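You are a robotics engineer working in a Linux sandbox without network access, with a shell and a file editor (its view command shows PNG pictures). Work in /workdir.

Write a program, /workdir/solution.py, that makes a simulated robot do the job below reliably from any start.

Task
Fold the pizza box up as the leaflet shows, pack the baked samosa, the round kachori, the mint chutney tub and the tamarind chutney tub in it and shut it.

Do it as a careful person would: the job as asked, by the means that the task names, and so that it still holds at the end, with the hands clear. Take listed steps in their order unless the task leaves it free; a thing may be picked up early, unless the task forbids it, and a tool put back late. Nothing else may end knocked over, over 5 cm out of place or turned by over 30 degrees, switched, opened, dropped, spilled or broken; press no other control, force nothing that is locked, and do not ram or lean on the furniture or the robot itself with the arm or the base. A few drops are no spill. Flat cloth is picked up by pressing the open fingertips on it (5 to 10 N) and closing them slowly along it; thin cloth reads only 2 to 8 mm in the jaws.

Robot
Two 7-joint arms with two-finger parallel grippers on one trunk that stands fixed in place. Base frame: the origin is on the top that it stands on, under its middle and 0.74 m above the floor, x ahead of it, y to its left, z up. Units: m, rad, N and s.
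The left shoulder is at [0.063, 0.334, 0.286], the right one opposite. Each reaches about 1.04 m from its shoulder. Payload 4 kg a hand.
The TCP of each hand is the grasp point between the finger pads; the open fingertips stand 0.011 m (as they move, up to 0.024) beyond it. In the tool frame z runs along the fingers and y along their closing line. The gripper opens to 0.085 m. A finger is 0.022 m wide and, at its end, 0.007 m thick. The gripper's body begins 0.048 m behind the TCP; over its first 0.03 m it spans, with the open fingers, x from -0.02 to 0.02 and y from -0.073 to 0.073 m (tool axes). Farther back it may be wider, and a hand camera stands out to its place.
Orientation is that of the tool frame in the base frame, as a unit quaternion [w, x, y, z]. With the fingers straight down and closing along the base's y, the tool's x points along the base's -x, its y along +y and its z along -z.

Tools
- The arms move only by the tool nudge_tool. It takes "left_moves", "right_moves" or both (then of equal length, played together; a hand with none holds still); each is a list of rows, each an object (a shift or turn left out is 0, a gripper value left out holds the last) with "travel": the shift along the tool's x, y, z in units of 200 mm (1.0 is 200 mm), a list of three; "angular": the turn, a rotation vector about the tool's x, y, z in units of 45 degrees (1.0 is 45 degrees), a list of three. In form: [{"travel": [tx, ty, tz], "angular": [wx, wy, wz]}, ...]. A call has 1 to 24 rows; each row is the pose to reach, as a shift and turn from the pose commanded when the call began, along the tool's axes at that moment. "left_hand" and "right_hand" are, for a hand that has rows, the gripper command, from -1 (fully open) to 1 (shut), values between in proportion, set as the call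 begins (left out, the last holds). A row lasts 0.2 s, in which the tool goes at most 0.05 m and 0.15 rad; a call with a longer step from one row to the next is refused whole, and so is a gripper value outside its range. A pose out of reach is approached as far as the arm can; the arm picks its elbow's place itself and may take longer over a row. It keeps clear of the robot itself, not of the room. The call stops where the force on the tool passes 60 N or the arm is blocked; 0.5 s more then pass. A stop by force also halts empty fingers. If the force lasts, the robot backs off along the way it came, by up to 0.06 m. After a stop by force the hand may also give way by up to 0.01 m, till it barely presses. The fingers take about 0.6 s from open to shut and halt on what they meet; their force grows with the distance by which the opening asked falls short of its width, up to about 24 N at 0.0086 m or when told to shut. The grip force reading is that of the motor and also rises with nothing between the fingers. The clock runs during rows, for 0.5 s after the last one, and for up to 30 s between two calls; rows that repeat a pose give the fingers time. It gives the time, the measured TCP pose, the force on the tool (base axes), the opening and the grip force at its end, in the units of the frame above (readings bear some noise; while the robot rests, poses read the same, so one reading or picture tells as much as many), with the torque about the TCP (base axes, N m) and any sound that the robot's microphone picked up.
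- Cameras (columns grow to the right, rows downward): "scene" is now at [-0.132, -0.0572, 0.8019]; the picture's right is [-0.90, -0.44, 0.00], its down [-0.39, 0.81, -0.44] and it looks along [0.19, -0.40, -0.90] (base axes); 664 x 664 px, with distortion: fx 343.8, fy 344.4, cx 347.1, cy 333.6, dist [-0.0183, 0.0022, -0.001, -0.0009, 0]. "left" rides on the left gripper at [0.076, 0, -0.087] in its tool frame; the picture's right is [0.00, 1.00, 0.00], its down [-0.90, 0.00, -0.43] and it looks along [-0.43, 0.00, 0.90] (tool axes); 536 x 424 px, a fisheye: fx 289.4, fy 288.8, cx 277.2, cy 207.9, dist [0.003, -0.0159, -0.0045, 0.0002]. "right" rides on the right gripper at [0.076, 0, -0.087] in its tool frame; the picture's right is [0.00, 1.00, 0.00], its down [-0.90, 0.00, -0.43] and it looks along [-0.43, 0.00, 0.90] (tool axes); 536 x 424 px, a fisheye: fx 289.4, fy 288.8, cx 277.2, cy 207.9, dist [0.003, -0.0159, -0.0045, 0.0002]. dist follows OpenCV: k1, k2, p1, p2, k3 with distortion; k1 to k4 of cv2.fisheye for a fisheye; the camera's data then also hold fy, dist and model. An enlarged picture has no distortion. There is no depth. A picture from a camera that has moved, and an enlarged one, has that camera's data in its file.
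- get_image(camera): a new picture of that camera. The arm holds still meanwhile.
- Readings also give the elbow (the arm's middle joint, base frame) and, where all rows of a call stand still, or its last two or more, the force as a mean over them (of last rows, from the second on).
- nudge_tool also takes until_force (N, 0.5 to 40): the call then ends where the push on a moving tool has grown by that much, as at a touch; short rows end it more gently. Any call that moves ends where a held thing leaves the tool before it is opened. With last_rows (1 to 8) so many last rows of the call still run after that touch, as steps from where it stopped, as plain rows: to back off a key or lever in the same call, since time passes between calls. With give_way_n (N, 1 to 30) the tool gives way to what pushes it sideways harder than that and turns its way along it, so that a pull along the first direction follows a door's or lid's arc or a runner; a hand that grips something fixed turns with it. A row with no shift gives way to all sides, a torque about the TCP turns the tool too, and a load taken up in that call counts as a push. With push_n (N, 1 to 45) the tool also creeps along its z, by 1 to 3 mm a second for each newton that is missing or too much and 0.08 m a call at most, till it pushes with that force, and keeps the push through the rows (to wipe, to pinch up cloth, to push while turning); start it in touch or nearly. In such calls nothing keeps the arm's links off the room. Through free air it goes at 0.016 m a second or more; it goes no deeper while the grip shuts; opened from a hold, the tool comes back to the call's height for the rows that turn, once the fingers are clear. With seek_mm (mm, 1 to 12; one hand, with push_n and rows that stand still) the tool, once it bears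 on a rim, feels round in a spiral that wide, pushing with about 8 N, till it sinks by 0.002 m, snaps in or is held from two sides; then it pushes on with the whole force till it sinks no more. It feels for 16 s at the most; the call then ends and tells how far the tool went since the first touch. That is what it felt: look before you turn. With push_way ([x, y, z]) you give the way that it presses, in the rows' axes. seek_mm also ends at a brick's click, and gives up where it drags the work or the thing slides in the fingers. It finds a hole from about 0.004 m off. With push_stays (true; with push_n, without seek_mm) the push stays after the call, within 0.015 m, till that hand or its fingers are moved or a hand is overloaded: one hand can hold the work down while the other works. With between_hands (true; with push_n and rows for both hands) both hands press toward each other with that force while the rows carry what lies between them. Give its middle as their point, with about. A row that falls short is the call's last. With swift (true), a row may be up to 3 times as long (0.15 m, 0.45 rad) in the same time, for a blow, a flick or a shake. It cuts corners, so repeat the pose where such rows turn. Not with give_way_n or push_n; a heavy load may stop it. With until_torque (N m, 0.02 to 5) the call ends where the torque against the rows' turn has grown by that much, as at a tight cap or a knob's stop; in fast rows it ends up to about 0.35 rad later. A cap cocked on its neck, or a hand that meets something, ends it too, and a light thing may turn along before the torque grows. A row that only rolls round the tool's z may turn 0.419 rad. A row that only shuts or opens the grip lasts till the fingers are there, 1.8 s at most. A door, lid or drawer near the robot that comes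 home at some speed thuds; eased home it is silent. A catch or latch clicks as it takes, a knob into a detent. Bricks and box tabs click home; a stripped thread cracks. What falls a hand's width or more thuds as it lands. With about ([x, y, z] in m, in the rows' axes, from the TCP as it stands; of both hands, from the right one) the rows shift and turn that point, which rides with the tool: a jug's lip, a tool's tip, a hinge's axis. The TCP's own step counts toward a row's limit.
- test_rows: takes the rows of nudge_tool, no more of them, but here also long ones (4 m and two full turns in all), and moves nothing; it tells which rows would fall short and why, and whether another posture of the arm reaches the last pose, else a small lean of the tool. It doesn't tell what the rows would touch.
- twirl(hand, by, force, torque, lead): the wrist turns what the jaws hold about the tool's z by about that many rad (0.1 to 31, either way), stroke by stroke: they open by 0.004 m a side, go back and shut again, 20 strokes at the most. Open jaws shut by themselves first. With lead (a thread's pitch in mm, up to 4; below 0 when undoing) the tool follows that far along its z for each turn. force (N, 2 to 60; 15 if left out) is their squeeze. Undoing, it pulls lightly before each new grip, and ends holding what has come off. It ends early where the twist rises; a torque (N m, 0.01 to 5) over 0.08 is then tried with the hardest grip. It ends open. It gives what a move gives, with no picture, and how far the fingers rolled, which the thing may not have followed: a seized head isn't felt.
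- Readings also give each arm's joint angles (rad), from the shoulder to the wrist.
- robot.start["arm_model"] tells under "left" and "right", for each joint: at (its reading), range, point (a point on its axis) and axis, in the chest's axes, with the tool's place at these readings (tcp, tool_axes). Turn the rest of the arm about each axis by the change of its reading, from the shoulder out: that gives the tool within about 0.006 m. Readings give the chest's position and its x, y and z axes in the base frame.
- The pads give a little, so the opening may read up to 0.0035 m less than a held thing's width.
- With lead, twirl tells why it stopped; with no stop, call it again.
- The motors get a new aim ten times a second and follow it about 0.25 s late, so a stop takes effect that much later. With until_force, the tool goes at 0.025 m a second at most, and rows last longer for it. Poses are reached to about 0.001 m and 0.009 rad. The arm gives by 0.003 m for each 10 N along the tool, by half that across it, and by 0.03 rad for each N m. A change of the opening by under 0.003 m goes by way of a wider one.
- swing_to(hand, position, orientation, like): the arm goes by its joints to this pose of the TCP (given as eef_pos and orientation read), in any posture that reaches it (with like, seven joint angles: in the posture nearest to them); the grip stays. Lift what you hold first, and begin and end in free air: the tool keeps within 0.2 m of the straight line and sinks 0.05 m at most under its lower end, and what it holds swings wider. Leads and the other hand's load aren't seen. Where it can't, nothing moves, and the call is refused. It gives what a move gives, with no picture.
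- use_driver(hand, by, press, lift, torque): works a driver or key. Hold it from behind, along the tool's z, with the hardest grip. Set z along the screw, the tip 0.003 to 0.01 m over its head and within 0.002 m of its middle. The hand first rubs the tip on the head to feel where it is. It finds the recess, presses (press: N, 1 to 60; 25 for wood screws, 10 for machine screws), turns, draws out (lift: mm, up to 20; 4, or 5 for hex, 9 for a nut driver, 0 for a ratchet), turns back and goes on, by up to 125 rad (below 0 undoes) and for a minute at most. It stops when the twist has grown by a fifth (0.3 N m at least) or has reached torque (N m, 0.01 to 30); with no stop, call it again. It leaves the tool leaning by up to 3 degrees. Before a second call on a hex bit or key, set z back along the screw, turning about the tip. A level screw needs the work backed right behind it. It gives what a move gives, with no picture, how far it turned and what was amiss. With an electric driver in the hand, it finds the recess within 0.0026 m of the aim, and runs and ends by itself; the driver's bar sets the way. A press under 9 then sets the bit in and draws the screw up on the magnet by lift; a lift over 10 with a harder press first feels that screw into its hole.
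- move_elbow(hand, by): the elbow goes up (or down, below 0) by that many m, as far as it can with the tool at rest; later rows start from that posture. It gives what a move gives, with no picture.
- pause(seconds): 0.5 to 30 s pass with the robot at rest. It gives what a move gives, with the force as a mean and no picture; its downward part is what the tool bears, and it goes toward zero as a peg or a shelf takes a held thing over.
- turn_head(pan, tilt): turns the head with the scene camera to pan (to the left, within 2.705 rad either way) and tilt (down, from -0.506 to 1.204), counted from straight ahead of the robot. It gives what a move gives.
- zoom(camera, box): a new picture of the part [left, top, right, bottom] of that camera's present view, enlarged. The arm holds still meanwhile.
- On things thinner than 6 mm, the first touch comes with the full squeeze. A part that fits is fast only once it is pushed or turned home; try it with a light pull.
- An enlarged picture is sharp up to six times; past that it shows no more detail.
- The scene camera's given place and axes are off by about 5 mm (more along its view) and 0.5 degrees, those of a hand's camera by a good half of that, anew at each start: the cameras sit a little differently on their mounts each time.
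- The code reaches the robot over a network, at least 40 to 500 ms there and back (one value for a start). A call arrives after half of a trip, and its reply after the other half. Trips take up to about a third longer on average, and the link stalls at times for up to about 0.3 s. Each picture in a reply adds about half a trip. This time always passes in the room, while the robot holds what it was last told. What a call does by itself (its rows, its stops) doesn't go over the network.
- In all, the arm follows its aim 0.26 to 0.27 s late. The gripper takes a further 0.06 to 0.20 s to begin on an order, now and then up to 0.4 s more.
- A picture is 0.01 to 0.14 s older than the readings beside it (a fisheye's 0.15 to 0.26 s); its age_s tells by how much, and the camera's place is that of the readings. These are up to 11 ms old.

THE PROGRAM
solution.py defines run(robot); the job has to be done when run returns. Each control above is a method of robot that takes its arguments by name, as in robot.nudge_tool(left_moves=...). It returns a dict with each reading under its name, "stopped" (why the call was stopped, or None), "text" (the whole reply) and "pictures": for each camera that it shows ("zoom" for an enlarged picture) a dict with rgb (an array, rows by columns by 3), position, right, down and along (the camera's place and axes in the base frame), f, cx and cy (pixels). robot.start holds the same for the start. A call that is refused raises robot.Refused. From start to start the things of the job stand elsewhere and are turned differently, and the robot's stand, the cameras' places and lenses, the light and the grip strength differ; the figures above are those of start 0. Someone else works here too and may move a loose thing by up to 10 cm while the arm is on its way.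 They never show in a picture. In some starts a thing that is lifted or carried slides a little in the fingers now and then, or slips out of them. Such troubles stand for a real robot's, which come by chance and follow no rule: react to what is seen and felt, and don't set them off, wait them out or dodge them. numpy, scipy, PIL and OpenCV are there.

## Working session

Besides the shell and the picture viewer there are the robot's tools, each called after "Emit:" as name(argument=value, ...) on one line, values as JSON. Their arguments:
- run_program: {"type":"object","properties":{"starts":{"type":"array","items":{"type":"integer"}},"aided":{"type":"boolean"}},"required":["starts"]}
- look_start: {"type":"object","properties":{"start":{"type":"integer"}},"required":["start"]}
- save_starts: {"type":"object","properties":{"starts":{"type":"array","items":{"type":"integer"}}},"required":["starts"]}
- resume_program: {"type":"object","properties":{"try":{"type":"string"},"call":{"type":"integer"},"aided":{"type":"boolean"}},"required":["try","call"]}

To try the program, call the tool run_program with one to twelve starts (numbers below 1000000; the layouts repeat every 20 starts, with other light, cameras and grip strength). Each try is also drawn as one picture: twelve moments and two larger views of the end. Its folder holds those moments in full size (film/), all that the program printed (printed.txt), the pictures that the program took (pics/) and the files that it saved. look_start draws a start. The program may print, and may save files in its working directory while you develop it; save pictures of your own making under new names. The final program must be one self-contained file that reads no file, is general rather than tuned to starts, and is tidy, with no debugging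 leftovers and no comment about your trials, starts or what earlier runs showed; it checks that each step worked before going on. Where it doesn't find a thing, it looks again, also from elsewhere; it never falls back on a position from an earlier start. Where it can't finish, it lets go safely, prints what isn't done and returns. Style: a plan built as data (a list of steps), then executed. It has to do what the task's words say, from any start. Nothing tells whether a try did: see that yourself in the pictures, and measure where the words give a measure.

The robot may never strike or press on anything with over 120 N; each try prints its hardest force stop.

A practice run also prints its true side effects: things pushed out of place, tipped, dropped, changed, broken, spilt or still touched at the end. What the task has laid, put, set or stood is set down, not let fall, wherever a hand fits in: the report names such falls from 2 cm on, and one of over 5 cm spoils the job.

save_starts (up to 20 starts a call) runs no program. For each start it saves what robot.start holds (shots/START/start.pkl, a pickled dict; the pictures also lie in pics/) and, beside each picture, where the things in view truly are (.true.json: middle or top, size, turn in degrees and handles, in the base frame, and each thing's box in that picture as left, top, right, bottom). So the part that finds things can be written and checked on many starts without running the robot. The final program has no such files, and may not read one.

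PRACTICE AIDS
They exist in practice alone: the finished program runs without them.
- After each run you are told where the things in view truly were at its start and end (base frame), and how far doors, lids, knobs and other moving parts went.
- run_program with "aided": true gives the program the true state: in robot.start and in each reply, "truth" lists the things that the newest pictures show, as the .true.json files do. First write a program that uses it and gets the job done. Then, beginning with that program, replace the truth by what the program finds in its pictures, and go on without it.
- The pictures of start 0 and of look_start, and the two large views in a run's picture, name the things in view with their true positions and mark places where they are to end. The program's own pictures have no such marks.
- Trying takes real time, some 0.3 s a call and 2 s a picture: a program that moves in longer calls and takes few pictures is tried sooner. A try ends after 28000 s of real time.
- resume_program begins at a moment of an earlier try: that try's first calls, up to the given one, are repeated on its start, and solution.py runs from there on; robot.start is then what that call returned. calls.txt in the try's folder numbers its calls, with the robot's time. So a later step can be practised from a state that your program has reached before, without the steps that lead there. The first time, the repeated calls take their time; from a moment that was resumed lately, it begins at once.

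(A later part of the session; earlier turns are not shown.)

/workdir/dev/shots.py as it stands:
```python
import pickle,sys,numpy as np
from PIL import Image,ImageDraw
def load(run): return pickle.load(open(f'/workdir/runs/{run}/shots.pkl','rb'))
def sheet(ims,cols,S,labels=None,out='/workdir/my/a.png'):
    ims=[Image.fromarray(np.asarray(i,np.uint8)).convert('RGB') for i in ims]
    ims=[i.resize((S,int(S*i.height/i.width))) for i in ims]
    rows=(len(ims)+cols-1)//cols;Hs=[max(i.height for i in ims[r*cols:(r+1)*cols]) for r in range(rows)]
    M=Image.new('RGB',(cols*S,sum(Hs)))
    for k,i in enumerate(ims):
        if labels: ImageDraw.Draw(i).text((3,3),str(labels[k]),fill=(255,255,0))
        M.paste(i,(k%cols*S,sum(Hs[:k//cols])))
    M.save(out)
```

```bash
cd /workdir/dev; cat src/80_job.py
```

```text
# ---------------------------------------------------------------- looking

HIGH = 0.34                      # a TCP at this height is clear of everything on the counter


@functools.cache
def views(turns=(0, 180)):
    """Ways to point a hand at the box, in the box's frame. The picture's long side should lie along the box."""
    def path(bearing, tilt, turn, skew):
        return [shift(y=0.06) @ rz(bearing) @ ry(tilt) @ rz(turn + skew - bearing) @ shift(z=0.3) @ DOWN]

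    return Ways(path, [dict.fromkeys(range(0, 360, 45), 0), {12: 0, 24: 0.002, 36: 0.008, 48: 0.02},
                       dict.fromkeys(turns, 0), {0: 0, 30: 0.003, -30: 0.003, 60: 0.01, -60: 0.01}])


class Observer:
    """Moves the hands through free air and keeps the scene up to date."""

    def __init__(self, robot):
        self.rig, self.scene = Rig(robot), Scene()
        self.planner = Planner(self.rig, self.scene)
        self.fixes, self.greys = {camera: np.zeros(6) for camera in HANDS + ("scene",)}, {}

    @property
    def box(self):
        return self.scene.box

    def travel(self, moves):
        for hand, rows, width in moves:
            self.rig.go(hand, rows + rows[-1:] * 2, width, stride=0.05)
            lift = self.rig.arms[hand].elbow_up(self.rig.pose(hand)[None])[0][0] - self.rig.elbow(hand)
            if norm(lift) > 0.04:
                self.rig.call("move_elbow", hand=hand, by=float(lift[2] + 0.01))

    def reach(self, choices, width):
        """Bring a hand to the start of the best choice that there is a route to, and return that choice."""
        for choice in sorted(choices, key=lambda choice: -choice.score):
            for moves, _ in self.planner.approaches(self.planner.stances(), choice.hand, choice.poses, width):
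                self.travel(moves)
                return choice
        return None

    def stand_back(self, hand, keep_off=(), elsewhere=False):
        """Take a hand to a view of the box, clear of the other arm and of the balls to keep off, or else aside.

        Tells whether it has the view.
        """
        stances, side = self.planner.stances(), 1 if hand == "left" else -1
        others = np.r_[stances[OTHER[hand]].balls, np.reshape(keep_off, (-1, 4))]

        def merit(choice):
            rows = len(line(stances[hand].pose, choice.poses[0]))
            return choice.score + 0.04 * side * choice.poses[0][1, 3] - 0.0008 * rows - (elsewhere and rows < 4)

        choices = [choice for choice in self.planner.rank(hand, views(), self.box.pose, keep=None)
                   if gaps(choice.balls, others[None]).min() > APART + 0.03]
        routes = (self.planner.route(stances, hand, choice.poses, 0.0) for choice in sorted(choices, key=merit)[:-9:-1])
        view = next(filter(None, routes), None)
        found = view or next(self.planner.parkings(stances, hand), None)
        self.travel(found[:1] if found else [])
        return bool(view)

    def photo(self, camera):
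        robot = np.concatenate([balls for hand in HANDS for balls in (self.rig.balls(hand), self.rig.arms[hand].stub)])
        photo = Photo(self.rig.picture(camera), camera, robot, self.fixes[camera])
        return photo.develop(self.greys[camera]) if camera in self.greys else photo

    def sweep_head(self):
        for pan in sorted((-1.3, 0, 1.3), key=lambda pan: abs(pan - np.sign(self.rig.reading["head pan, tilt"][0]))):
            self.rig.call("turn_head", pan=pan, tilt=1.1)
            yield self.photo("scene")

    def sweep_hands(self, x, turn):
        for y in (0.12, 0.36, 0.6, 0.85):
            for hand, side in zip(HANDS, (1, -1)):
                ways = Ways(lambda flip: [shift(x, side * y, HIGH) @ rz(turn + flip) @ DOWN], [{0: 0, 180: 0.05}])
                if self.reach(self.planner.rank(hand, ways), 0.0):
                    yield self.photo(hand)

    def develop(self, photos, counter):
        for camera in {photo.camera for photo in photos} - set(self.greys):
            self.greys[camera] = grey_of([photo for photo in photos if photo.camera == camera], counter)
        return [photo.develop(self.greys[photo.camera]) for photo in photos]

    def survey(self):
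        """Find the counter, the flat box, the snacks and everything that is in the way."""
        scene, close = self.scene, []
        for hand in HANDS:
            self.travel([Move(hand, [raised(self.rig.aim[hand], max(0, HIGH - self.rig.aim[hand][2, 3]))], 0.0)])
        wide = self.develop(list(self.sweep_head()), level_grid((0.15, 0), 0.25, CELL, 0))
        scene.find_counter(wide)
        for x, turn in ((0.33, 180), (0.3, 0), (0.55, 180)):
            close += self.develop(list(self.sweep_hands(x, turn)), GROUND[scene.bare])
            scene.snacks = spot_snacks(close)
            missing = [name for name in SNACKS if name not in scene.snacks] + ["box"] * (not scene.find_blank(close))
            if not missing:
                return scene.carve(wide + close + list(self.sweep_head()))
        raise Failed("not in sight: " + ", ".join(missing))

    def calibrate(self):
        """Both hands look at the flat box from both sides, which tells how their cameras sit."""
        photos = []
        for hand in HANDS:
            for turn in (0, 180):
                if self.reach(self.planner.rank(hand, views((turn,)), self.box.pose), 0.0):
                    photos.append(self.photo(hand))
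        self.scene.box = refine(photos, self.box, {}, calibrate=True) if photos else self.box

    def look(self, outcomes=({},)):
        """Fit the box to what the hands see, from other places if need be, and note snacks that have moved."""
        for _ in range(3):
            photos = [self.photo(hand) for hand in HANDS]
            box = fit_box(photos, self.box, outcomes)
            if agreement(photos, box) > 0.5:
                self.scene.move_box(box)
                return self.scene.move_snacks(spot_snacks(photos))
            for hand in HANDS:
                self.stand_back(hand, elsewhere=True)
        raise Failed("the box is not in sight")

    def look_for(self, name):
        """Look for a snack from above where it was, then all along the counter."""
        ways = Ways(lambda turn: [self.scene.snacks[name] @ shift(z=HIGH) @ rz(turn) @ DOWN], [TURNS])
        choice = self.reach([choice for hand in HANDS for choice in self.planner.rank(hand, ways)], 0.0)
        for photo in itertools.chain([self.photo(choice.hand)] if choice else [], self.sweep_hands(0.33, 180)):
            if name in self.scene.move_snacks(spot_snacks([photo]), lost=name):
                return
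        raise Failed(f"the {name} is not in sight")


# ---------------------------------------------------------------- the job

SETBACKS = 12                    # how many failed attempts the job puts up with


class Job(Observer):
    """Carries the plan out. Each action checks its own result and raises Failed if it went wrong."""

    def __init__(self, robot):
        super().__init__(robot)
        self.scheduler, self.todo = Scheduler(self.planner), list(PLAN)
        self.calibrated = self.forewarned = False

    def work(self):
        while self.todo:
            visits = self.scheduler.schedule(self.todo)
            try:
                while visits:
                    self.pay(visits)
                    visits.pop(0)
            except Failed as error:
                print("Setback:", error)
                self.scheduler.mishaps.append(Mishap(next(step for step in visits[0].steps if step.kind and step in self.todo), visits[0].pose))
                if len(self.scheduler.mishaps) > SETBACKS:
                    raise
                self.let_go()
                for hand in HANDS:
                    self.stand_back(hand)
                self.look()

    def pay(self, visits):
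        """Make the first of the visits: clear its zone, slide the box there and do its steps."""
        zones, last = [visit.zone for visit in visits], visits[-1].pose
        for name, pose in list(self.scene.snacks.items()):
            if gap_to(zones[0], pose[None, :3, 3])[0] < 0.045 and not self.scene.is_packed(name):
                self.transfer(name, self.scheduler.parking(name, zones, last @ SLOTS[name]))
        for pose in visits[0].legs:
            self.slide(pose)
        if not self.calibrated:
            self.calibrate()
            self.calibrated = True
        for step in visits[0].steps:
            self.fold(step) if step.kind else self.pack(step.name, zones)
            self.todo.remove(step)

    def let_go(self):
        """Set down what a hand still carries, and lift the hands out of the work."""
        for hand in sorted(HANDS, key=lambda hand: abs(self.rig.force(hand)[2])):
            self.withdraw(hand)

    def withdraw(self, hand):
        rig = self.rig
        if rig.laden == hand:
            rig.move(hand, [raised(rig.aim[hand], GRASP - 0.003 - rig.aim[hand][2, 3])], until_force=4)
            rig.laden = None
        if rig.aim[hand][2, 3] < 0.13:
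            if rig.squeezing(hand):
                rig.move(hand, [rig.aim[hand]], rig.opening(hand) + 0.02)
            rig.move(hand, [raised(rig.aim[hand], 0.14 - rig.aim[hand][2, 3])], stride=0.025)

    def check_box(self, hand):
        """A last look from close by, in case the box was moved while the hand was on its way."""
        self.forewarned = not self.forewarned and has_moved(self.photo(hand), self.box, self.scene.snack_balls())
        if self.forewarned:
            raise Failed("the box is not where it was")

    def slide(self, goal):
        """Slide the box to a pose. Under the fingertips it slips, so it takes more than one stroke."""
        rig, gain = self.rig, 1.3
        for _ in range(7):
            start, gripped = self.box.pose, bool(walls_up(self.box))
            miss = goal[:3, 3] - start[:3, 3]
            if (effort(start, goal) if gripped else norm(miss)) < 0.012:
                return
            stroke = unit(miss) * min(gain * norm(miss), 0.22)
            ways = slide_ways(self.box, goal if gripped else shift(*stroke) @ start)
            choice = self.reach([choice for hand in HANDS for choice in self.planner.rank(hand, ways, keep=6)], ways.width)
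            if not choice:
                raise Failed("no hand can slide the box")
            self.check_box(choice.hand)
            hand, (_, *way, above) = choice.hand, choice.poses
            if gripped:
                rig.go(hand, way[:1], stride=0.03)
                rig.go(hand, way[:1], 0.0)
                rig.go(hand, way[1:], stride=0.02)
                rig.go(hand, way[-1:], WALL_GRIP)
                rig.go(hand, [above])
                self.scene.move_box(Box(goal, self.box.angles))
            else:
                rig.go(hand, [raised(way[0], z) for z in (0.01, -0.005, -0.005)], stride=0.025)
                rig.go(hand, [raised(pose, -0.005) for pose in way[1:]], stride=0.012)
                rig.go(hand, [raised(way[-1], 0.004), above])
                self.scene.move_box(self.box.moved(shift(*stroke / gain)))
            self.stand_back(hand)
            self.look()
            gain = np.clip(norm(stroke) / (norm(self.box.pose[:3, 3] - start[:3, 3]) + 1e-3), 1.1, 1.8)
        raise Failed("the box did not slide into place")

    def team_up(self, fold):
        """Choices for the working and the holding hand, and the moves that bring each to its start."""
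        planner, resting = self.planner, self.box
        for _, worker, holder in planner.pairs(fold, resting.pose)[:16]:
            for moves, stances in itertools.islice(planner.approaches(planner.stances(), holder.hand, holder.poses, 0.0), 2):
                self.scene.box = fold.held.moved(resting.pose)
                found = planner.route(stances, worker.hand, worker.poses, 0.0)
                self.scene.box = resting
                if found:
                    return worker, holder, moves, found[0]
        raise Failed(f"the hands have no room to fold the {fold.name}")

    def fold(self, step):
        fold, resting = step.kind(step.name, self.box.angles), self.box
        work, hold, moves, move = self.team_up(fold)
        worker, holder = Grip(self.rig, work, resting.pose), Grip(self.rig, hold, resting.pose)
        self.travel(moves)
        self.check_box(holder.hand)
        self.scene.box, self.rig.heard, in_view = fold.held.moved(resting.pose), "", False
        try:
            fold.take_hold(holder)
            self.travel([move])
            fold.make(worker, holder)
            self.scene.box = self.box.folded(fold.outcomes[0])
            in_view = self.stand_back(worker.hand, hold.balls)
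        except Failed as error:
            print("Setback:", error)
            self.withdraw(worker.hand)
        self.scene.box = resting.folded(fold.outcomes[0])
        holder.leave()
        for hand in [holder.hand] + [worker.hand] * (not in_view):
            self.stand_back(hand)
        self.scene.box = resting
        self.look(fold.outcomes)
        if not fold.is_made(self.box.angles):
            self.todo = [other for other in PLAN if other in self.todo or other.kind is fold.remedy]
            raise Failed(f"the {step.name} did not stay folded")

    def pack(self, name, zones):
        """Put a snack in its slot, by way of a spot on the counter if no hand reaches both."""
        slot = self.box.pose @ SLOTS[name]
        if not self.scene.is_packed(name):
            if not self.scheduler.transfers(name, self.scene.snacks[name], slot):
                self.transfer(name, self.scheduler.parking(name, zones, slot))
            self.transfer(name, slot)

    def hover(self, name, goal):
        """Bring a hand over a snack, such that it can take it on to the goal. Returns the pick and the put."""
        planner = self.planner
        for _, pick, put in self.scheduler.transfers(name, self.scene.snacks[name], goal)[:24]:
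            for moves, stances in itertools.islice(planner.approaches(planner.stances(), pick.hand, pick.poses, OPEN), 2):
                if any(planner.approaches(stances, put.hand, put.poses, LOOSE, LOAD)):
                    self.travel(moves)
                    return pick, put
        raise Failed(f"no hand can move the {name}")

    def transfer(self, name, goal):
        """Pick a snack up and set it down on the goal."""
        rig, scene = self.rig, self.scene
        for _ in range(4):
            known = scene.snacks[name]
            pick, put = self.hover(name, goal)
            if name not in scene.move_snacks(spot_snacks([self.photo(pick.hand)], known[:3, 3], 0.16)):
                self.look_for(name)
                continue
            seen = scene.snacks[name]
            turn = wrap(3 * (heading(seen) - heading(known))) / 3 * (name == "baked samosa")
            if effort(known, shift(*seen[:3, 3]) @ rz(heading(known) + turn / 3)) < 0.02:
                break
        else:
            raise Failed(f"the {name} is not where it was seen")
        hand, grasp = pick.hand, shift(*seen[:3, 3]) @ rz(turn) @ shift(*-known[:3, 3]) @ pick.poses[1]
        rig.go(hand, [raised(grasp, 0.035)], stride=0.03)
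        if rig.touch(hand, grasp, 12):
            raise Failed(f"the fingers met something beside the {name}")
        rig.go(hand, [grasp], 0.0)
        self.check_grip(hand, name)
        rig.laden = hand
        try:
            rig.go(hand, [raised(grasp, HOVER)], stride=0.03)
            self.check_grip(hand, name)
            moves, _ = next(self.planner.approaches(self.planner.stances(), hand, put.poses, LOOSE, LOAD), (None, None))
            if not moves:
                raise Failed(f"there is no way for the {name}")
            self.travel(moves)
            rig.go(hand, [raised(put.poses[1], 0.015)], stride=0.025)
            self.check_grip(hand, name)
        except Failed:
            scene.snacks[name] = shift(*rig.pose(hand)[:2, 3])
            raise
        rig.touch(hand, raised(put.poses[1], -0.002), 3)
        rig.laden, scene.snacks[name] = None, goal
        rig.go(hand, [rig.aim[hand]], rig.opening(hand) + 0.014)
        rig.go(hand, put.poses[2:], stride=0.03)
        scene.move_snacks(spot_snacks([self.photo(hand)], goal[:3, 3], 0.1))
        if effort(goal, shift(*scene.snacks[name][:3, 3]) @ rz(heading(goal))) > 0.03:
            raise Failed(f"the {name} is not where it was set down")

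    def check_grip(self, hand, name):
        if not 0.035 < self.rig.opening(hand) < 0.062:
            raise Failed(f"the {name} is not in the jaws")


def run(robot):
    job = Job(robot)
    try:
        job.survey()
        job.work()
        print("The box is folded, packed and shut.")
    except (Failed, robot.Refused) as error:
        job.let_go()
        print(f"Stopped: {error}. Not done:", ", ".join(("fold the " if step.kind else "pack the ") + step.name for step in job.todo))
```

```bash
cd /workdir/dev; cat aid.py; cat dat.py; cat x.sh; cat sub.py; cat e20.py e21.py; cat fake.py
```

```text
# ---------------------------------------------------------------- development only
import time, pickle, traceback
np.set_printoptions(precision=3, suppress=True, linewidth=220)
SHORT = {"left lid wing": "left wing", "right lid wing": "right wing", "lid flap": "flap"}
TRUTH, STATE, PICS = {}, {"stop": None}, []


def absorb(reply):
    for thing in reply.get("truth") or []:
        TRUTH[thing["name"]] = thing


def true_box():
    b = TRUTH["pizza box"]
    return Box(shift(*b["centre"][:2]) @ rz(b["yaw"]),
               {SHORT.get(n[10:], n[10:]): t["now"] for n, t in TRUTH.items() if n.startswith("pizza box ") and "now" in t})


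def brief(name):
    return "".join(word[0] for word in name.split())


def angles_text(box):
    return " ".join(f"{brief(n)}={a:.0f}" for n, a in box.angles.items() if abs(a) > 1.5)


def log(*a):
    with open("log.txt", "a") as f:
        print(*a, file=f)


def say(*a):
    rig = STATE["job"].rig
    text = f"[{rig.reading['time_s']:.0f}s] " + " ".join(map(str, a))
    log("##", text)
    with open("story.txt", "a") as f:
        print(text, file=f)


def xy(pose):
    return f"({pose[0,3]:.3f},{pose[1,3]:.3f},{heading(pose):.0f})"


def wrapm(cls, name):
    def deco(fn):
        inner = getattr(cls, name)
        setattr(cls, name, lambda self, *a, **k: fn(self, inner, *a, **k))
    return deco


@wrapm(Rig, "call")
def _(self, inner, tool, **k):
    t0 = time.time()
    r = inner(self, tool, **k)
    hand = k.get("hand") or ("left" if "left_moves" in k else "right")
    B = STATE["job"].box.pose if "job" in STATE else np.eye(4)
    B = shift(*B[:2, 3]) @ rz(heading(B))
    p = inv(B) @ self.pose(hand)
    log(f"{self.reading['time_s']:.1f} rt{time.time()-t0:.1f} {tool[:6]} {hand[0]} n{len(k.get(hand+'_moves',[]))} {k.get('until_force','')}{k.get('by','')}",
        "tip", (1000 * place(p, (0, 0, tip_length(self.opening(hand))))).round(1), "F", (B[:3, :3].T @ self.force(hand)).round(1),
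        "O", (B[:3, :3].T @ self.force(OTHER[hand])).round(1), "w", self.opening(hand), self.reading[hand + "_finger_force"], "q", self.joints(hand).round(2), (r or "")[:70])
    extra = [l for l in self.reading["text"].splitlines() if not l.startswith(("left_", "right_", "time_s", "chest", "head"))]
    extra = [l for l in extra if "joints allow" not in l]
    if extra:
        log("      ", " / ".join(extra)[:300])
    if r and "as was asked" not in r:
        say("STOP", tool, hand, r[:90])
    return r


def picture(self, camera):
    reply = self.robot.get_image(camera=camera)
    absorb(reply)
    STATE["pics"] = STATE.get("pics", 0) + 1
    log("picture", STATE["pics"], camera)
    return reply["pictures"][camera]


Rig.picture = picture
_photo_init = Photo.__init__


def photo_init(self, picture, camera, robot, fix):
    _photo_init(self, picture, camera, robot, fix)
    PICS.append(dict(picture=picture, camera=camera, robot=robot, fix=fix.copy(), truth=dict(TRUTH), n=STATE.get("pics")))


Photo.__init__ = photo_init


def compare(job, tag):
    text = f"{tag} {xy(job.box.pose)} {angles_text(job.box)}"
    if "pizza box" in TRUTH:
        t = true_box()
        off = inv(job.box.pose) @ t.pose
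        text += f"\n        TRUE off {(off[:2,3]*1000).round(1)} {heading(off):.1f} tilt {TRUTH['pizza box']['tilt']} {angles_text(t)}"
        errs = {brief(n): (1000 * norm(p[:2, 3] - TRUTH[n]["centre"][:2])).round() for n, p in job.scene.snacks.items() if n in TRUTH}
        text += "".join(f" {n}:{e:.0f}mm" for n, e in errs.items() if e > 5)
    say(text)


_fit_box = fit_box


def fit_box(photos, box, outcomes=({},)):
    t0 = time.process_time()
    fit = _fit_box(photos, box, outcomes)
    STATE["fit"] = f"agree {agreement(photos, fit):.2f} cpu {time.process_time()-t0:.1f} pics {STATE['pics']}"
    STATE.setdefault("looks", []).append(dict(n=STATE["pics"], pose=box.pose, angles=box.angles, outcomes=outcomes, fit=(fit.pose, fit.angles)))
    if agreement(photos, fit) <= 0.5:
        say("poor fit", STATE["fit"], angles_text(fit))
    return fit


@wrapm(Observer, "look")
def _(self, inner, *a):
    inner(self, *a)
    compare(self, "  look " + STATE["fit"])


@wrapm(Observer, "survey")
def _(self, inner):
    inner(self)
    compare(self, "survey")
    say("snacks", {brief(n): xy(p) for n, p in self.scene.snacks.items()}, "edge", round(self.scene.edge, 3), self.scene.to_wall)


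@wrapm(Observer, "calibrate")
def _(self, inner):
    n = STATE["pics"]
    inner(self)
    compare(self, f"calibrate {STATE['pics']-n} pics")


@wrapm(Scheduler, "schedule")
def _(self, inner, todo):
    t0 = time.process_time()
    visits = inner(self, todo)
    say(f"schedule cpu {time.process_time()-t0:.0f}:", " | ".join(f"{len(v.legs)} legs {xy(v.pose)} " + ",".join(brief(s.name) for s in v.steps) for v in visits))
    return visits


@wrapm(Job, "slide")
def _(self, inner, goal):
    say("slide to", xy(goal))
    inner(self, goal)


@wrapm(Job, "transfer")
def _(self, inner, name, goal):
    say("transfer", name, xy(self.scene.snacks[name]), "to", xy(goal))
    inner(self, name, goal)
    say("  set down", xy(self.scene.snacks[name]), "true", TRUTH.get(name, {}).get("centre"), TRUTH.get(name, {}).get("tilt"))


@wrapm(Job, "team_up")
def _(self, inner, fold):
    t0 = time.process_time()
    r = inner(self, fold)
    say("fold", fold.name, "worker", r[0].hand, r[0].style, f"{r[0].score:.3f}", "holder", r[1].style, f"{r[1].score:.3f}", f"cpu {time.process_time()-t0:.1f}")
    return r


class Enough(Exception):
    pass


@wrapm(Job, "fold")
def _(self, inner, step):
    if STATE["stop"] and STATE["stop"](self, step):
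        raise Enough
    try:
        inner(self, step)
    finally:
        if self.rig.heard:
            say("  heard", self.rig.heard)


_print = print


def print(*a, **k):
    if not k and "job" in STATE:
        say(*a)
    _print(*a, **k)


ARM_MODEL = {'left': {'at': [0.47909, 0.54873, 1.05086, 1.37811, -0.47194, 1.47952, -2.59391], 'range': [[-3.05433, 3.05433], [-2.19911, 2.19911], [-3.05433, 3.05433], [0.03491, 2.53073], [-3.05433, 3.05433], [-2.04204, 2.04204], [-3.05433, 3.05433]], 'point': [[0.06, 0.33, -0.1283], [0.0625, 0.3348, 0.0], [0.1628, 0.2899, 0.1795], [0.2629, 0.2343, 0.3562], [0.4429, 0.3373, 0.3343], [0.5331, 0.3921, 0.3247], [0.5332, 0.3919, 0.1572]], 'axis': [[0.0, 0.0, -1.0], [0.4609, 0.8875, 0.0], [0.4628, -0.2404, 0.8532], [-0.4282, 0.7822, 0.4526], [0.8504, 0.5182, -0.0909], [-0.5203, 0.854, -0.0002], [0.0004, 0.0, -1.0]], 'slides': [False, False, False, False, False, False, False], 'tcp': [0.5333, 0.3919, 0.0152], 'tool_axes': [[-1.0, 0.0004, -0.0004], [0.0004, 1.0, 0.0], [0.0004, 0.0, -1.0]]}, 'right': {'at': [0.74613, 0.37001, -0.05742, 1.53135, 0.02147, 1.24058, 2.3349], 'range': [[-3.05433, 3.05433], [-2.19911, 2.19911], [-3.05433, 3.05433], [0.03491, 2.53073], [-3.05433, 3.05433], [-2.04204, 2.04204], [-3.05433, 3.05433]], 'point': [[0.06, -0.33, -0.1283], [0.0636, -0.3339, 0.0], [0.1238, -0.287, 0.1962], [0.1751, -0.2309, 0.3925], [0.307, -0.0841, 0.3251], [0.3762, -0.0116, 0.2908], [0.3761, -0.0114, 0.1233]], 'axis': [[0.0, 0.0, 1.0], [-0.6788, 0.7343, 0.0], [-0.2655, -0.2454, -0.9323], [-0.7169, 0.6969, 0.0207], [-0.6546, -0.6831, 0.324], [-0.7219, 0.692, 0.0003], [0.0001, -0.0004, 1.0]], 'slides': [False, False, False, False, False, False, False], 'tcp': [0.3761, -0.0114, -0.0188], 'tool_axes': [[-1.0, 0.0002, 0.0001], [0.0002,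 1.0, 0.0004], [-0.0001, 0.0004, -1.0]]}}


@wrapm(Job, "__init__")
def _(self, inner, robot):
    robot.start.setdefault("arm_model", ARM_MODEL)
    absorb(robot.start)
    inner(self, robot)
    STATE["job"] = self


_run = run


def save():
    job = STATE["job"]
    for p in PICS:
        p["picture"] = dict(p["picture"], rgb=cv2.imencode(".png", p["picture"]["rgb"])[1])
    pickle.dump(dict(pics=PICS, looks=STATE.get("looks"), greys=job.greys, fixes=job.fixes, heights=job.scene.heights, arm_model=job.rig.robot.start["arm_model"],
                     counter=(job.scene.to_wall, job.scene.wall, job.scene.edge)), open("data.pkl", "wb"))


def run(robot):
    try:
        _run(robot)
    except Enough:
        say("enough")
    except Exception:
        say(traceback.format_exc())
        _print(traceback.format_exc()[-600:])
    finally:
        say("cpu total %.0f" % time.process_time())
        save()
# helpers for data.pkl of a run
from lay import *
def load_run(path):
    d=pickle.load(open(f'/workdir/runs/{path}/data.pkl','rb'))
    d['by']={p['n']:p for p in d['pics']}
    return d
def photo_n(d,n,fix=None):
    p=d['by'][n];pic=dict(p['picture'],rgb=cv2.imdecode(p['picture']['rgb'],1))
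    return Photo(pic,p['camera'],p['robot'],p['fix'] if fix is None else fix).develop(d['greys'][p['camera']])
def rgb_n(d,n): return cv2.imdecode(d['by'][n]['picture']['rgb'],1)
def sheet(ims,cols,name='a',scale=1):
    h=max(i.shape[0] for i in ims);w=max(i.shape[1] for i in ims);rows=-(-len(ims)//cols)
    S=np.zeros((rows*h,cols*w,3),np.uint8)
    for k,i in enumerate(ims): S[k//cols*h:k//cols*h+i.shape[0],k%cols*w:k%cols*w+i.shape[1]]=i
    cv2.imwrite(f'/workdir/my/{name}.png',cv2.resize(S,None,fx=scale,fy=scale,interpolation=cv2.INTER_AREA)[...,::-1])
#!/bin/bash
# dev/x.sh files... : experiment build
cd /workdir; cat dev/src/[0-9]*.py "$@" > solution.py; python3 -m py_compile solution.py
def sub(f,a,b,n=1):
    p='/workdir/dev/src/'+f;s=open(p).read();assert s.count(a)>=1,(f,a);open(p,'w').write(s.replace(a,b) if n==0 else s.replace(a,b,n))

STATE["stop"] = lambda job, step: step.stage > 1

def run(robot):
    job = Job(robot); rig = job.rig
    def show(tag): _print(tag, round(rig.reading["time_s"],1), "L", rig.pose("left")[:3,3].round(4), rig.force("left"), "R", rig.force("right"), (rig.reading["stopped"] or "")[:70], [l[:120] for l in rig.reading["text"].splitlines() if not l.startswith(("left_", "right_", "time_s", "chest", "head", "stops so")) and "joints allow" not in l])
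    rig.go("right", [raised(rig.aim["right"], 0.05)], 0.0)
    rig.go("right", [shift(0.25, -0.85, 0.34) @ DOWN])
    rig.go("left", [raised(rig.aim["left"], 0.02)], 0.0)
    ways = Ways(lambda turn, tilt: [shift(0.25, -0.5, CARD + z) @ presser(turn, tilt) for z in (0.2, 0)], [TURNS, {37: 0}])
    spot = job.reach(job.planner.rank("left", ways), 0.0).poses[1]
    rig.go("left", [raised(spot, 0.02), raised(spot, 0.01)], stride=0.03)
    rig.go("left", [raised(spot, -0.003)], stride=0.005); show("landed")
    way = (rig.aim["left"][:3, :3].T @ (0, 0, -1)).tolist()
    still = [dict(travel=[0, 0, 0], angular=[0, 0, 0])]
    rig.call("nudge_tool", left_moves=still * 10, push_n=40, push_way=way, push_stays=True); show("push")
    rig.call("pause", seconds=1); show("pause")
    rig.go("right", [raised(rig.aim["right"], -0.03)]); show("right moved")
    rig.call("nudge_tool", left_moves=still * 24, push_n=40, push_way=way, push_stays=True); show("push again")
    rig.call("pause", seconds=3); show("pause")
    rig.move("right", [shift(0.30, -0.8, 0.02) @ DOWN, shift(0.30, -0.8, 0.04) @ DOWN], stride=0.04); show("right low")
    rig.touch("right", shift(0.30, -0.8, 0.015) @ DOWN, 5); show("right touched")
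    rig.go("right", [raised(rig.aim["right"], 0.2)]); show("right up")
    rig.call("nudge_tool", left_moves=rows_from(np.eye(4), [shift(*-0.002 * np.array(way))])); show("left 2mm up")
    rig.call("nudge_tool", left_moves=rows_from(np.eye(4), [shift(*-0.02 * np.array(way))])); show("left 20mm up")
    rig.call("nudge_tool", left_moves=rows_from(np.eye(4), [shift(*-0.04 * np.array(way))])); show("left 40mm up")
    rig.aim["left"] = rig.pose("left")
    rig.go("left", [raised(spot, 0.01), raised(spot, -0.02)], stride=0.005); show("20 deep")
    for d in (0.025, 0.029, 0.032, 0.035, 0.038, 0.041, 0.044, 0.047, 0.05):
        if rig.move("left", [raised(spot, -d)]): show("stop %f" % d); break
        show(d)
    rig.move("left", [raised(spot, 0.1)])
# kinematic stand-in for the robot: checks code paths and planning without the simulator
from lay import *
import sys,traceback
class Fake:
    class Refused(Exception): pass
    def __init__(s,st):
        s.start=pickle.load(open(f'/workdir/shots/{st}/start.pkl','rb')); s.r=dict(s.start); s.job=None; s.calls=0; s.pics=0; s.lifts=0
        s.rig=Rig(s); s.aim=dict(s.rig.aim); s.q={h:s.rig.joints(h) for h in HANDS}; s.w={h:OPEN for h in HANDS}; s.tag=''; s.worst={}
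        for h in s.q: s.set(h,s.aim[h])
        s.start=dict(s.r)
    def warn(s,kind,v):
        kind+=' in '+'>'.join([f.name for f in traceback.extract_stack() if 'src' in f.filename][-5:-3])
        s.worst[s.tag,kind]=min(s.worst.get((s.tag,kind),9),round(float(v),3))
    def set(s,h,P):
        arm=s.rig.arms[h]
        q,e,m=arm.follow(s.q[h],np.array([[P,P]]));s.q[h]=q[0,-1];s.aim[h]=P
        if m[0,-1]>0.006: s.warn('miss '+h,-m[0,-1])
        x,y,z,w=Rotation.from_matrix(P[:3,:3]).as_quat()
        s.r.update({h+'_eef_pos':list(P[:3,3]),h+'_orientation':[w,x,y,z],h+'_joint angles':list(s.q[h]),h+'_elbow':list(e[0,-1]),h+'_grip_width':s.w[h]})
        if s.job:
            s.rig.reading=s.r;b=s.rig.balls(h);sc=s.job.scene
            g=gaps(b[None],s.rig.balls(OTHER[h])[None]).min()
            if g<0.012: s.warn('arms',g)
            g=s.job.planner.room(h,b,SNACKS)
            if g<0.002: s.warn('room %s clutter %d ball %d'%(h,(sc.clutter(b[:,:3])-b[:,3]).min()<0.002,np.argmin(gaps(b[:-2,None],np.r_[TRUNK,s.rig.arms[OTHER[h]].stub][None]))),g)
            if 'transfer' not in s.tag:
                g=(sc.distance(b[:,:3])-b[:,3]).min()
                if g<0.002: s.warn('snack '+h,g)
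    def nudge_tool(s,**k):
        stopped=None;s.calls+=1
        for h in HANDS:
            rows=k.get(h+'_moves')
            if not rows: continue
            assert len(rows)<=24
            if h+'_hand' in k:
                w=(1-k[h+'_hand'])*OPEN/2;s.w[h]=0.05 if w<0.001 and s.w[h]>0.08 and s.aim[h][2,3]<0.04 else w
            A=s.aim[h];last=A;F=np.zeros(3)
            for r in rows:
                P=A@frame(turn_of(np.array(r['angular'])*np.pi/4),np.array(r['travel'])*0.2)
                D=inv(last)@P
                assert norm(D[:3,3])<=0.0501 and norm(vector_of(D[:3,:3]))<=0.1501,(D,)
                if norm((P-last)[:2,3])>1e-4: F=-20*unit((P-last)[:3,3]*(1,1,0))
                s.set(h,P);last=P;s.r['time_s']+=0.2
            fn=[f.name for f in traceback.extract_stack()]
            s.r[h+'_ft_force']=[0,0,40.] if 'land' in fn or 'bear_down' in fn else list(F+(0,0,4))
        s.r['time_s']+=0.8
        return dict(s.r,stopped=stopped,text='')
    def move_elbow(s,hand,by):
        arm=s.rig.arms[hand];P=s.aim[hand];q=s.q[hand]
        for i in range(60):
            pose,pts,ax=arm.forward(q[None]);J=np.concatenate([np.cross(ax[0],pose[0,:3,3]-pts[0]),ax[0]],1).T
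            n=np.linalg.svd(J)[2][-1];dz=np.cross(ax[0,:3],pts[0,3]-pts[0,:3])[:,2]@n[:3]
            q=arm.follow(q+np.clip(dz*3,-0.05,0.05)*n,np.array([[P]]))[0][0,0]
        s.q[hand]=q;s.set(hand,P);s.r['time_s']+=2;s.lifts+=1
        return dict(s.r,stopped=None,text='')
    def turn_head(s,**k): return dict(s.r,stopped=None,text='')
    def pause(s,seconds): s.r['time_s']+=seconds;return dict(s.r,stopped=None,text='')
    def get_image(s,camera): s.pics+=1;return dict(pictures={camera:s.start['pictures'][camera]})
rng=np.random.default_rng(0)
Grip.brace=lambda self,*a,**k: self.go([self.aim()])
def fit_box(photos,box,outcomes=({},)): return Box(box.pose@shift(*rng.normal(size=2)*0.002)@rz(rng.normal()*0.7),{**box.angles,**outcomes[0]})
def agreement(*a): return 1
def has_moved(*a): return False
def refine(p,box,*a,**k): return box
def spot_snacks(*a): return dict(F.job.scene.snacks)
def survey(self):
    sc,_=layout(ST);F.tag='survey'
    for hand in HANDS: self.travel([Move(hand,[raised(self.rig.aim[hand],max(0,HIGH-self.rig.aim[hand][2,3]))],0.0)])
    self.scene.to_wall,self.scene.wall=sc.to_wall,sc.wall
    n=len(list(self.sweep_hands(0.33,180)))
    self.scene.__dict__.update(sc.__dict__);F.job=self
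    if VERBOSE: print('  survey',n,'photos',round(F.r['time_s']))
Job.survey=survey
import lay
for f in (fit_box,agreement,has_moved,refine,spot_snacks): setattr(lay,f.__name__,f)
def tagged(name):
    f=getattr(Job,name)
    def g(self,*a,**k):
        old=F.tag;F.tag=old+'/'+name+' '+' '.join(x if isinstance(x,str) else x.name for x in a if isinstance(x,(str,Step)));t=F.r['time_s'];c=time.process_time()
        try: return f(self,*a,**k)
        finally:
            if VERBOSE and name!='stand_back': print('  ',F.tag,'%.0f s cpu %.1f'%(F.r['time_s']-t,time.process_time()-c),place(inv(self.box.pose),a[1][:3,3]) if name=='transfer' else '')
            if name=='stand_back':
                p=(inv(self.box.pose)@self.rig.aim[a[0]])[:3,3]
                if norm(p[:2]-(0,0.07))>0.25: F.warn('far',-norm(p[:2]-(0,0.07)))
            F.tag=old
    setattr(Job,name,g)
for n in('slide','fold','transfer','calibrate','stand_back'): tagged(n)
import inspect,collections,textwrap
src=textwrap.dedent(inspect.getsource(Planner.best_route)).replace("    if not good.any():","    WHY.append((hand,good.any(),np.c_[misses.max(1)>=0.004,gap.min(1)<=0.008,apart.min(1)<=-0.004,slack[:,count-1:].min(1)<=0.15,np.abs(np.diff(joints,axis=1)).max((1,2))>=0.5].mean(0).round(1),gap[:,0].max().round(3),gap[:,-1].max().round(3),apart[:,count-1:].min(1).max().round(3),stances[hand].pose[:3,3],goal[:3,3]))\n    if not good.any():")
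lay.WHY=WHY=[];exec(src,lay.__dict__);Planner.best_route=lay.best_route
def explain(name):
    f=getattr(Job,name)
    def g(self,*a,**k):
        WHY.clear();r=None
        try: r=f(self,*a,**k);return r
        finally:
            if not r and VERBOSE:
                print('      why',F.tag,name,len(WHY),'[miss gap apart slack jump] gap0 gapN apartN')
                for w in WHY[:10]: print('        ',*w)
    setattr(Job,name,g)
for n in('reach','hover','team_up'): explain(n)
SETB=[a for a in sys.argv if a.startswith('-s')]
if SETB: lay.SETBACKS=int(SETB[0][2:])
VERBOSE='-v' in sys.argv
for ST in [int(a) for a in sys.argv[1:] if a[0]!='-']:
    F=Fake(ST);print('start',ST,flush=True);c=time.process_time()
    run(F)
    for k,v in F.worst.items(): print('     !',k,v)
    print('   time',round(F.r['time_s']),'calls',F.calls,'lifts',F.lifts,'pics',F.pics,'cpu %.0f'%(time.process_time()-c),flush=True)
```

```bash
cd /workdir/runs; for s in 102 105; do echo == $s; cut -c1-200 040_start$s/story.txt | head -60; done; grep -h "cpu total" 040_start*/story.txt; cat ../dev/lay.py
```

```text
== 102
[58s] survey (0.245,-0.358,167) 
        TRUE off [2.3 0. ] -0.3 tilt 0  bs:7mm
[58s] snacks {'tct': '(0.185,-0.108,0)', 'mct': '(0.147,0.117,0)', 'bs': '(0.272,0.031,-24)', 'rk': '(0.349,0.152,20)'} edge -0.415 [-1. -0. -0.]
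[58s] schedule cpu 10: 1 legs (0.303,-0.335,167) ls,rs,lfe,rfe,lbe,rbe | 1 legs (0.350,-0.291,148) fw,lbe | 1 legs (0.339,-0.266,-174) rbe,bw,lw,rw,f,bs,rk,mct,tct,l
[58s] transfer tamarind chutney tub (0.185,-0.108,0) to (0.100,-0.090,0)
[95s]   set down (0.098,-0.092,0) true [0.098, -0.089, 0.016] 0
[95s] slide to (0.303,-0.335,167)
[119s]   look agree 1.00 cpu 0.1 pics 19 (0.294,-0.342,167) 
        TRUE off [ 0.9 -2.8] -0.2 tilt 0  tct:41mm bs:7mm
[148s] calibrate 4 pics (0.294,-0.338,167) 
        TRUE off [0.  0.8] -0.3 tilt 0  tct:41mm bs:7mm
[148s] fold left side worker right (0, -12, 0, 1) 0.035 holder ((np.float64(0.04), 0), 330, 46) 0.038 cpu 0.9
[212s]   look agree 0.99 cpu 0.5 pics 26 (0.294,-0.338,167) ls=94 lfe=-44 lbe=-42
        TRUE off [0.3 1.4] -0.4 tilt 0 ls=95 lfe=-44 lbe=-44 tct:41mm bs:7mm
[212s] fold right side worker left (-0.06, 12, 0, 1) 0.018 holder ((np.float64(-0.04), 0.03), 90, 15) 0.003 cpu 0.5
[268s]   look agree 1.00 cpu 0.6 pics 29 (0.294,-0.338,167) rs=93 rfe=-42 rbe=-40 ls=95 lfe=-43 lbe=-42
        TRUE off [-0.2  1.2] -0.2 tilt 0 rs=95 rfe=-43 rbe=-43 ls=95 lfe=-43 lbe=-43 tct:41mm bs:7mm
[268s] enough
[268s] cpu total 31
== 105
[58s] survey (0.205,-0.785,162) 
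        TRUE off [2.4 0.9] -0.4 tilt 0  bs:7mm
[58s] snacks {'tct': '(0.303,-0.328,0)', 'mct': '(0.194,-0.337,0)', 'bs': '(0.199,-0.505,-0)', 'rk': '(0.290,-0.450,52)'} edge -0.415 [-1.     0.009  0.   ]
[58s] schedule cpu 22: 1 legs (0.301,-0.459,162) ls,rs,lfe,rfe,lbe,rbe | 4 legs (0.293,-0.613,-13) fw | 1 legs (0.282,-0.514,-20) lbe,rbe,bw,rw,f | 1 legs (0.293,-0.670,-21) lw | 1 legs (0.338,-0.393,
[58s] transfer tamarind chutney tub (0.303,-0.328,0) to (0.010,-0.180,0)
[119s]   set down (0.008,-0.179,0) true [0.008, -0.18, 0.016] 0
[119s] transfer mint chutney tub (0.191,-0.337,0) to (0.070,-0.120,0)
[180s]   set down (0.071,-0.119,0) true [0.07, -0.12, 0.016] 0
[180s] transfer baked samosa (0.199,-0.505,-0) to (-0.080,-0.240,0)
[180s] Setback: no hand can move the baked samosa
[220s]   look agree 0.99 cpu 0.1 pics 20 (0.202,-0.786,162) 
        TRUE off [ 0.7 -0.5] -0.4 tilt 0  bs:7mm
[220s] schedule cpu 28: 1 legs (0.269,-0.581,162) ls,rs,rfe,lbe,rbe | 1 legs (0.257,-0.579,-165) lfe | 3 legs (0.223,-0.575,-21) fw,lbe | 1 legs (0.271,-0.463,-31) rbe,bw,rw,f | 1 legs (0.301,-0.599,-
[220s] transfer baked samosa (0.199,-0.505,-0) to (-0.110,-0.300,0)
[264s] Setback: there is no way for the baked samosa
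[280s]   look agree 1.00 cpu 0.1 pics 23 (0.202,-0.786,162) 
        TRUE off [-0.2 -0.7] -0.4 tilt 0  bs:9mm
[280s] schedule cpu 18: 1 legs (0.316,-0.545,162) ls,rs,rfe,lbe,rbe | 1 legs (0.316,-0.563,-158) lfe | 1 legs (0.345,-0.362,154) fw,lbe,rbe,bw,lw,f | 1 legs (0.326,-0.314,165) rw,bs,rk,mct,tct,l
[280s] transfer baked samosa (0.202,-0.502,0) to (-0.080,-0.240,0)
[280s] Setback: no hand can move the baked samosa
[314s]   look agree 1.00 cpu 0.1 pics 25 (0.203,-0.786,162) 
        TRUE off [ 1.1 -0.5] -0.4 tilt 0  bs:9mm
[314s] schedule cpu 14: 1 legs (0.320,-0.521,162) ls,rs,rfe,lbe,rbe | 1 legs (0.323,-0.532,-165) lfe | 3 legs (0.276,-0.469,-47) fw,lbe,rbe,bw | 1 legs (0.240,-0.465,-36) rw,f | 1 legs (0.205,-0.538,-
[314s] transfer baked samosa (0.202,-0.502,0) to (-0.110,-0.300,0)
[354s] Setback: there is no way for the baked samosa
[369s]   look agree 1.00 cpu 0.1 pics 28 (0.202,-0.786,162) 
        TRUE off [-0.1 -0.6] -0.4 tilt 0  bs:10mm
[369s] schedule cpu 8: 1 legs (0.334,-0.441,162) ls,rs,lfe,rfe,lbe,rbe | 1 legs (0.352,-0.382,152) fw,lbe,rbe,bw,lw,f | 1 legs (0.324,-0.306,165) rw,bs,rk,mct,tct,l
[369s] transfer baked samosa (0.195,-0.503,0) to (-0.080,-0.240,0)
[369s] Setback: no hand can move the baked samosa
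[404s]   look agree 1.00 cpu 0.1 pics 30 (0.203,-0.786,162) 
        TRUE off [ 1.3 -0.5] -0.4 tilt 0  bs:10mm
[404s] schedule cpu 21: 1 legs (0.261,-0.573,162) rs | 1 legs (0.253,-0.547,170) ls,lfe,rfe,lbe,rbe | 2 legs (0.296,-0.521,-18) fw,lbe,rbe,bw,rw,f | 1 legs (0.332,-0.649,-11) lw | 1 legs (0.302,-0.363
[404s] transfer baked samosa (0.195,-0.503,0) to (-0.080,-0.240,0)
[404s] Setback: no hand can move the baked samosa
[438s]   look agree 1.00 cpu 0.1 pics 32 (0.203,-0.786,162) 
        TRUE off [ 1.1 -0.5] -0.4 tilt 0  bs:10mm
[438s] schedule cpu 11: 1 legs (0.354,-0.437,162) ls,rs,lfe,rfe,lbe,rbe | 1 legs (0.340,-0.378,150) fw,lbe,rbe,bw,lw,f | 1 legs (0.333,-0.311,164) rw,bs,rk,mct,tct,l
[438s] transfer baked samosa (0.195,-0.503,0) to (-0.080,-0.240,0)
[438s] Setback: no hand can move the baked samosa
[471s]   look agree 1.00 cpu 0.1 pics 34 (0.203,-0.786,162) 
        TRUE off [ 1.3 -0.3] -0.4 tilt 0  bs:10mm
[471s] schedule cpu 15: 1 legs (0.301,-0.522,162) rs | 1 legs (0.302,-0.529,179) ls,lfe,rfe,lbe,rbe | 1 legs (0.290,-0.343,-43) fw,lbe,rbe,bw | 1 legs (0.208,-0.517,-48) lw,rw,f | 1 legs (0.239,-0.420
[471s] transfer baked samosa (0.195,-0.503,0) to (-0.110,-0.300,0)
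[508s] Setback: there is no way for the baked samosa
[523s]   look agree 1.00 cpu 0.1 pics 37 (0.202,-0.785,162) 
        TRUE off [-0.1 -0.5] -0.3 tilt 0  bs:10mm
[523s] schedule cpu 19: 1 legs (0.269,-0.506,162) ls | 1 legs (0.283,-0.515,178) rs,lfe,rfe,lbe,rbe | 1 legs (0.313,-0.491,-32) fw,lbe | 1 legs (0.282,-0.485,-25) rbe,bw,rw,f | 1 legs (0.295,-0.613,-2
[523s] transfer baked samosa (0.189,-0.503,0) to (-0.110,-0.300,0)
[564s] Setback: there is no way for the baked samosa
[578s]   look agree 1.00 cpu 0.1 pics 40 (0.202,-0.786,162) 
        TRUE off [-0.2 -0.7] -0.4 tilt 0  bs:9mm
[578s] schedule cpu 13: 1 legs (0.356,-0.392,162) ls,rs,lfe,rfe,lbe,rbe | 4 legs (0.273,-0.366,-46) fw,lbe,rbe | 1 legs (0.293,-0.371,-37) bw | 1 legs (0.287,-0.437,-23) rw,f | 3 legs (0.353,-0.251,15
[578s] transfer baked samosa (0.182,-0.502,0) to (-0.080,-0.240,0)
[578s] Setback: no hand can move the baked samosa
[613s]   look agree 1.00 cpu 0.1 pics 42 (0.203,-0.786,162) 
        TRUE off [ 1.2 -0.5] -0.4 tilt 0  bs:9mm
[613s] schedule cpu 11: 1 legs (0.352,-0.500,162) ls,rs,rfe,lbe,rbe | 1 legs (0.354,-0.495,-175) lfe | 1 legs (0.356,-0.382,151) fw,lbe,rbe,bw,lw,f | 1 legs (0.351,-0.315,167) rw,bs,rk,mct,tct,l
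[613s] transfer baked samosa (0.182,-0.502,0) to (-0.080,-0.240,0)
[613s] Setback: no hand can move the baked samosa
[840s] cpu total 280
[734s] cpu total 155
[268s] cpu total 31
[680s] cpu total 664
[413s] cpu total 96
[322s] cpu total 49
[651s] cpu total 151
[632s] cpu total 115
[668s] cpu total 679
[807s] cpu total 202
# offline layouts: carved maps + true start poses
import sys,glob,pickle,time,json;sys.path.insert(0,'/workdir/dev')
import numpy as np
np.set_printoptions(precision=3,suppress=True,linewidth=220)
from shots import sheet
for f in sorted(glob.glob('/workdir/dev/src/[0-9]*.py')): exec(compile(open(f).read(),f,'exec'))
SC=pickle.load(open('/workdir/my/scenes.pkl','rb'))
LIKE={4:2,7:2,13:2,8:1,10:1,12:17,15:1,9:0,16:14,19:6}
class R: pass
def truth_of(st):
    return {t['name']:t for f in glob.glob(f'/workdir/shots/{st}/pics/*.true.json') for t in json.load(open(f))['things']}
def layout(st):
    d=dict(SC[LIKE.get(st,st)]);sc=Scene();sc.__dict__.update(d);sc.box=Box(d['box']);sc.snacks=dict(d['snacks'])
    H=sc.heights.copy()
    if st in LIKE:
        T=truth_of(st);b=T['pizza box'];sc.box=Box(shift(*b['centre'][:2])@rz(b['yaw']))
        for n in SNACKS:
            if n in T: sc.snacks[n]=shift(*T[n]['centre'][:2])@rz(T[n].get('yaw',0))
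            else: print('no truth for',n,st)
        H[sc.box.distance(GROUND)<0.02]=0
    sc.fill(H)
    r=R();r.start=pickle.load(open(f'/workdir/shots/{st%20}/start.pkl','rb'))
    return sc,Rig(r)
def px(p,k=3): return np.round(((np.asarray(p)[...,:2]-GROUND[0,0,:2])/CELL*k+1))[...,::-1].astype(np.int32)
def base_im(sc,k=3):
    im=cv2.applyColorMap(np.uint8(sc.heights/0.3*255),cv2.COLORMAP_JET)[...,::-1].copy();im[sc.heights==0]=(90,90,90)
    w=GROUND@sc.to_wall;im[w<sc.edge]=(20,20,20);im[w>sc.wall]=(230,230,230);im=cv2.resize(im,None,fx=k,fy=k,interpolation=cv2.INTER_NEAREST)
    for c in((0.06,0.33),(0.06,-0.33),(-0.03,0)): cv2.circle(im,tuple(px(c,k)),int(4.7*k),(255,255,255),1)
    return im
def draw_box(im,b,col,k=3):
    for pose,bd in zip(b.panels().values(),BORDERS): cv2.polylines(im,[px(place(pose,bd),k)],True,col,1)
def draw_snacks(im,sn,k=3,fill=-1):
    for n,p in sn.items(): cv2.circle(im,tuple(px(p[:3,3],k)),int(2.7*k),{'b':(255,120,0),'r':(255,220,0),'m':(0,255,0),'t':(255,0,0)}[n[0]],fill)
SEQ=[(Side,'left side'),(Side,'right side')]+[(Ear,f'{s} {e} ear') for e in('front','back') for s in('left','right')]+[(Front,'front wall'),(FirmEar,'left back ear'),(FirmEar,'right back ear'),(Lid,'back wall'),(Wing,'left wing'),(Wing,'right wing'),(LidFlap,'flap'),(Shut,'lid')]
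def folds():
    a={};out=[]
    for K,n in SEQ:
        f=K(n,a);out.append(f);a={**a,**f.outcomes[0]}
    return out
```

```bash
cd /workdir/dev; cat t32.py; cat t33.py; cat t30.py; ls; ls ../runs | tail -30
```

```text
from dat import *
import sys
rows=[]
for path in sys.argv[1:]:
    d=load_run(path)
    for n,p in d['by'].items():
        if n>60: continue
        ph=photo_n(d,n,d['fixes'][p['camera']]);eye=ph.mount[:3,3];win=eye+ph.mount[:3,2]*eye[2]*0.7
        for s in itertools.chain(spot_tubs(ph,win,0.36),spot_pastries(ph,win,0.36)):
            t=p['truth'].get(s.name);err=norm(s.pose[:2,3]-t['centre'][:2]) if t else 9
            tub='tub' in s.name
            g=level_grid(s.pose[:2,3],0.054,FINE,0.032 if tub else 0.012);r=norm(g[...,:2]-s.pose[:2,3],axis=-1)
            L,W,G,P,O=ph.at(g,'light','warmth','green','plain','open')
            i=(r>0.006)&(r<0.016);rim=(r>0.020)&(r<0.023);out=(r>0.042)&(r<0.052)
            rimL=(np.clip(L,-0.3,1)-abs(W)-abs(G))[rim]
            f=[np.median(W[i]),np.median(G[i]),np.median(L[i]),L[r<0.008].min()-np.median(L[i]),np.percentile(rimL,15),np.median(L[rim]),P[out].sum()/max(O[out].sum(),1),np.median(G[i]/W[i].clip(0.1))]
            rows.append((path[-3:],n,p['camera'][0],s.name[:5],float(s.quality),float(unit(eye-s.pose[:3,3])[2]),1000*err,np.array(f)))
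pickle.dump(rows,open('/tmp/rows.pkl','wb'))
import pickle,numpy as np
np.set_printoptions(precision=2,suppress=True,linewidth=200)
rows=pickle.load(open('/tmp/rows.pkl','rb'))
print('q steep | W G L dip rim15 rimL plainout hue')
for nm in ('baked','round','mint ','tamar'):
  for cams in ('lr','s'):
    g=np.array([np.r_[r[4],r[5],r[7],r[6]] for r in rows if r[3]==nm and r[6]<16 and r[2] in cams]);b=[r for r in rows if r[3]==nm and r[6]>=16 and r[2] in cams]
    print(nm,cams,len(g),'bad',len(b))
    if len(g): print(np.percentile(g,[0,5,50,95,100],axis=0))
    for r in sorted(b,key=lambda r:-r[4])[:8]: print('    ',r[:3],np.r_[r[4],r[5],r[7]],round(r[6]))
from dat import *
# every snack sighting in every hand picture of the runs against the truth
import sys,glob
rows=[]
for path in sys.argv[1:]:
    d=load_run(path)
    for n,p in d['by'].items():
        if p['camera']=='scene' or n>45: continue
        ph=photo_n(d,n,d['fixes'][p['camera']]);eye=ph.mount[:3,3];win=eye+ph.mount[:3,2]*eye[2]*0.7
        for s in itertools.chain(spot_tubs(ph,win,0.33),spot_pastries(ph,win,0.33)):
            t=p['truth'].get(s.name);err=norm(s.pose[:2,3]-t['centre'][:2]) if t else 9
            other=min([(norm(s.pose[:2,3]-v['centre'][:2]),k) for k,v in p['truth'].items() if 'centre' in v])
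            rows.append((path[-3:],n,s.name[:5],round(float(s.quality),2),round(float(unit(eye-s.pose[:3,3])[2]),2),round(1000*err),s.pose[:2,3].round(2),other[1]))
pickle.dump(rows,open('/tmp/rows.pkl','wb'))
for nm in ('baked','round','mint ','tamar'):
    g=[r for r in rows if r[2]==nm and r[5]<15];b=[r for r in rows if r[2]==nm and r[5]>=15]
    print(nm,len(g),'quality pct',np.percentile([r[3] for r in g],[2,10,25,50]),'steep',np.percentile([r[4] for r in g],[2,10,50]),'bad',len(b))
    for r in b[:24]: print('    ',*r)
aid.py
aid_old.py
cam.py
cma.py
dat.py
e1.py
e10.py
e11.py
e12.py
e13.py
e2.py
e20.py
e21.py
e3.py
e4.py
e5.py
e6.py
e7.py
e8.py
e9.py
fake.py
kin0.py
lay.py
mk_scenes.py
mont.py
old_job.py
ov.py
per.py
shots.py
sim.py
src
src_036
src_039
sub.py
t1.py
t10.py
t11.py
t12.py
t13.py
t14.py
t15.py
t16.py
t17.py
t18.py
t19.py
t2.py
t20.py
t21.py
t22.py
t23.py
t24.py
t25.py
t26.py
t3.py
t30.py
t31.py
t32.py
t33.py
t34.py
t4.py
t5.py
t6.py
t7.py
t8.py
t9.py
truescene.py
x.sh
xlib.py
035_start11
035_start14
035_start17
035_start18
035_start2
035_start23
035_start3
035_start43
035_start5
035_start6
036_start23
036_start3
036_start43
037_start3
038_start3
039_start3
040_start100
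040_start101
040_start102
040_start103
040_start105
040_start106
040_start107
040_start108
040_start111
040_start114
040_start118
040_start119
041_start101
042_start101
```

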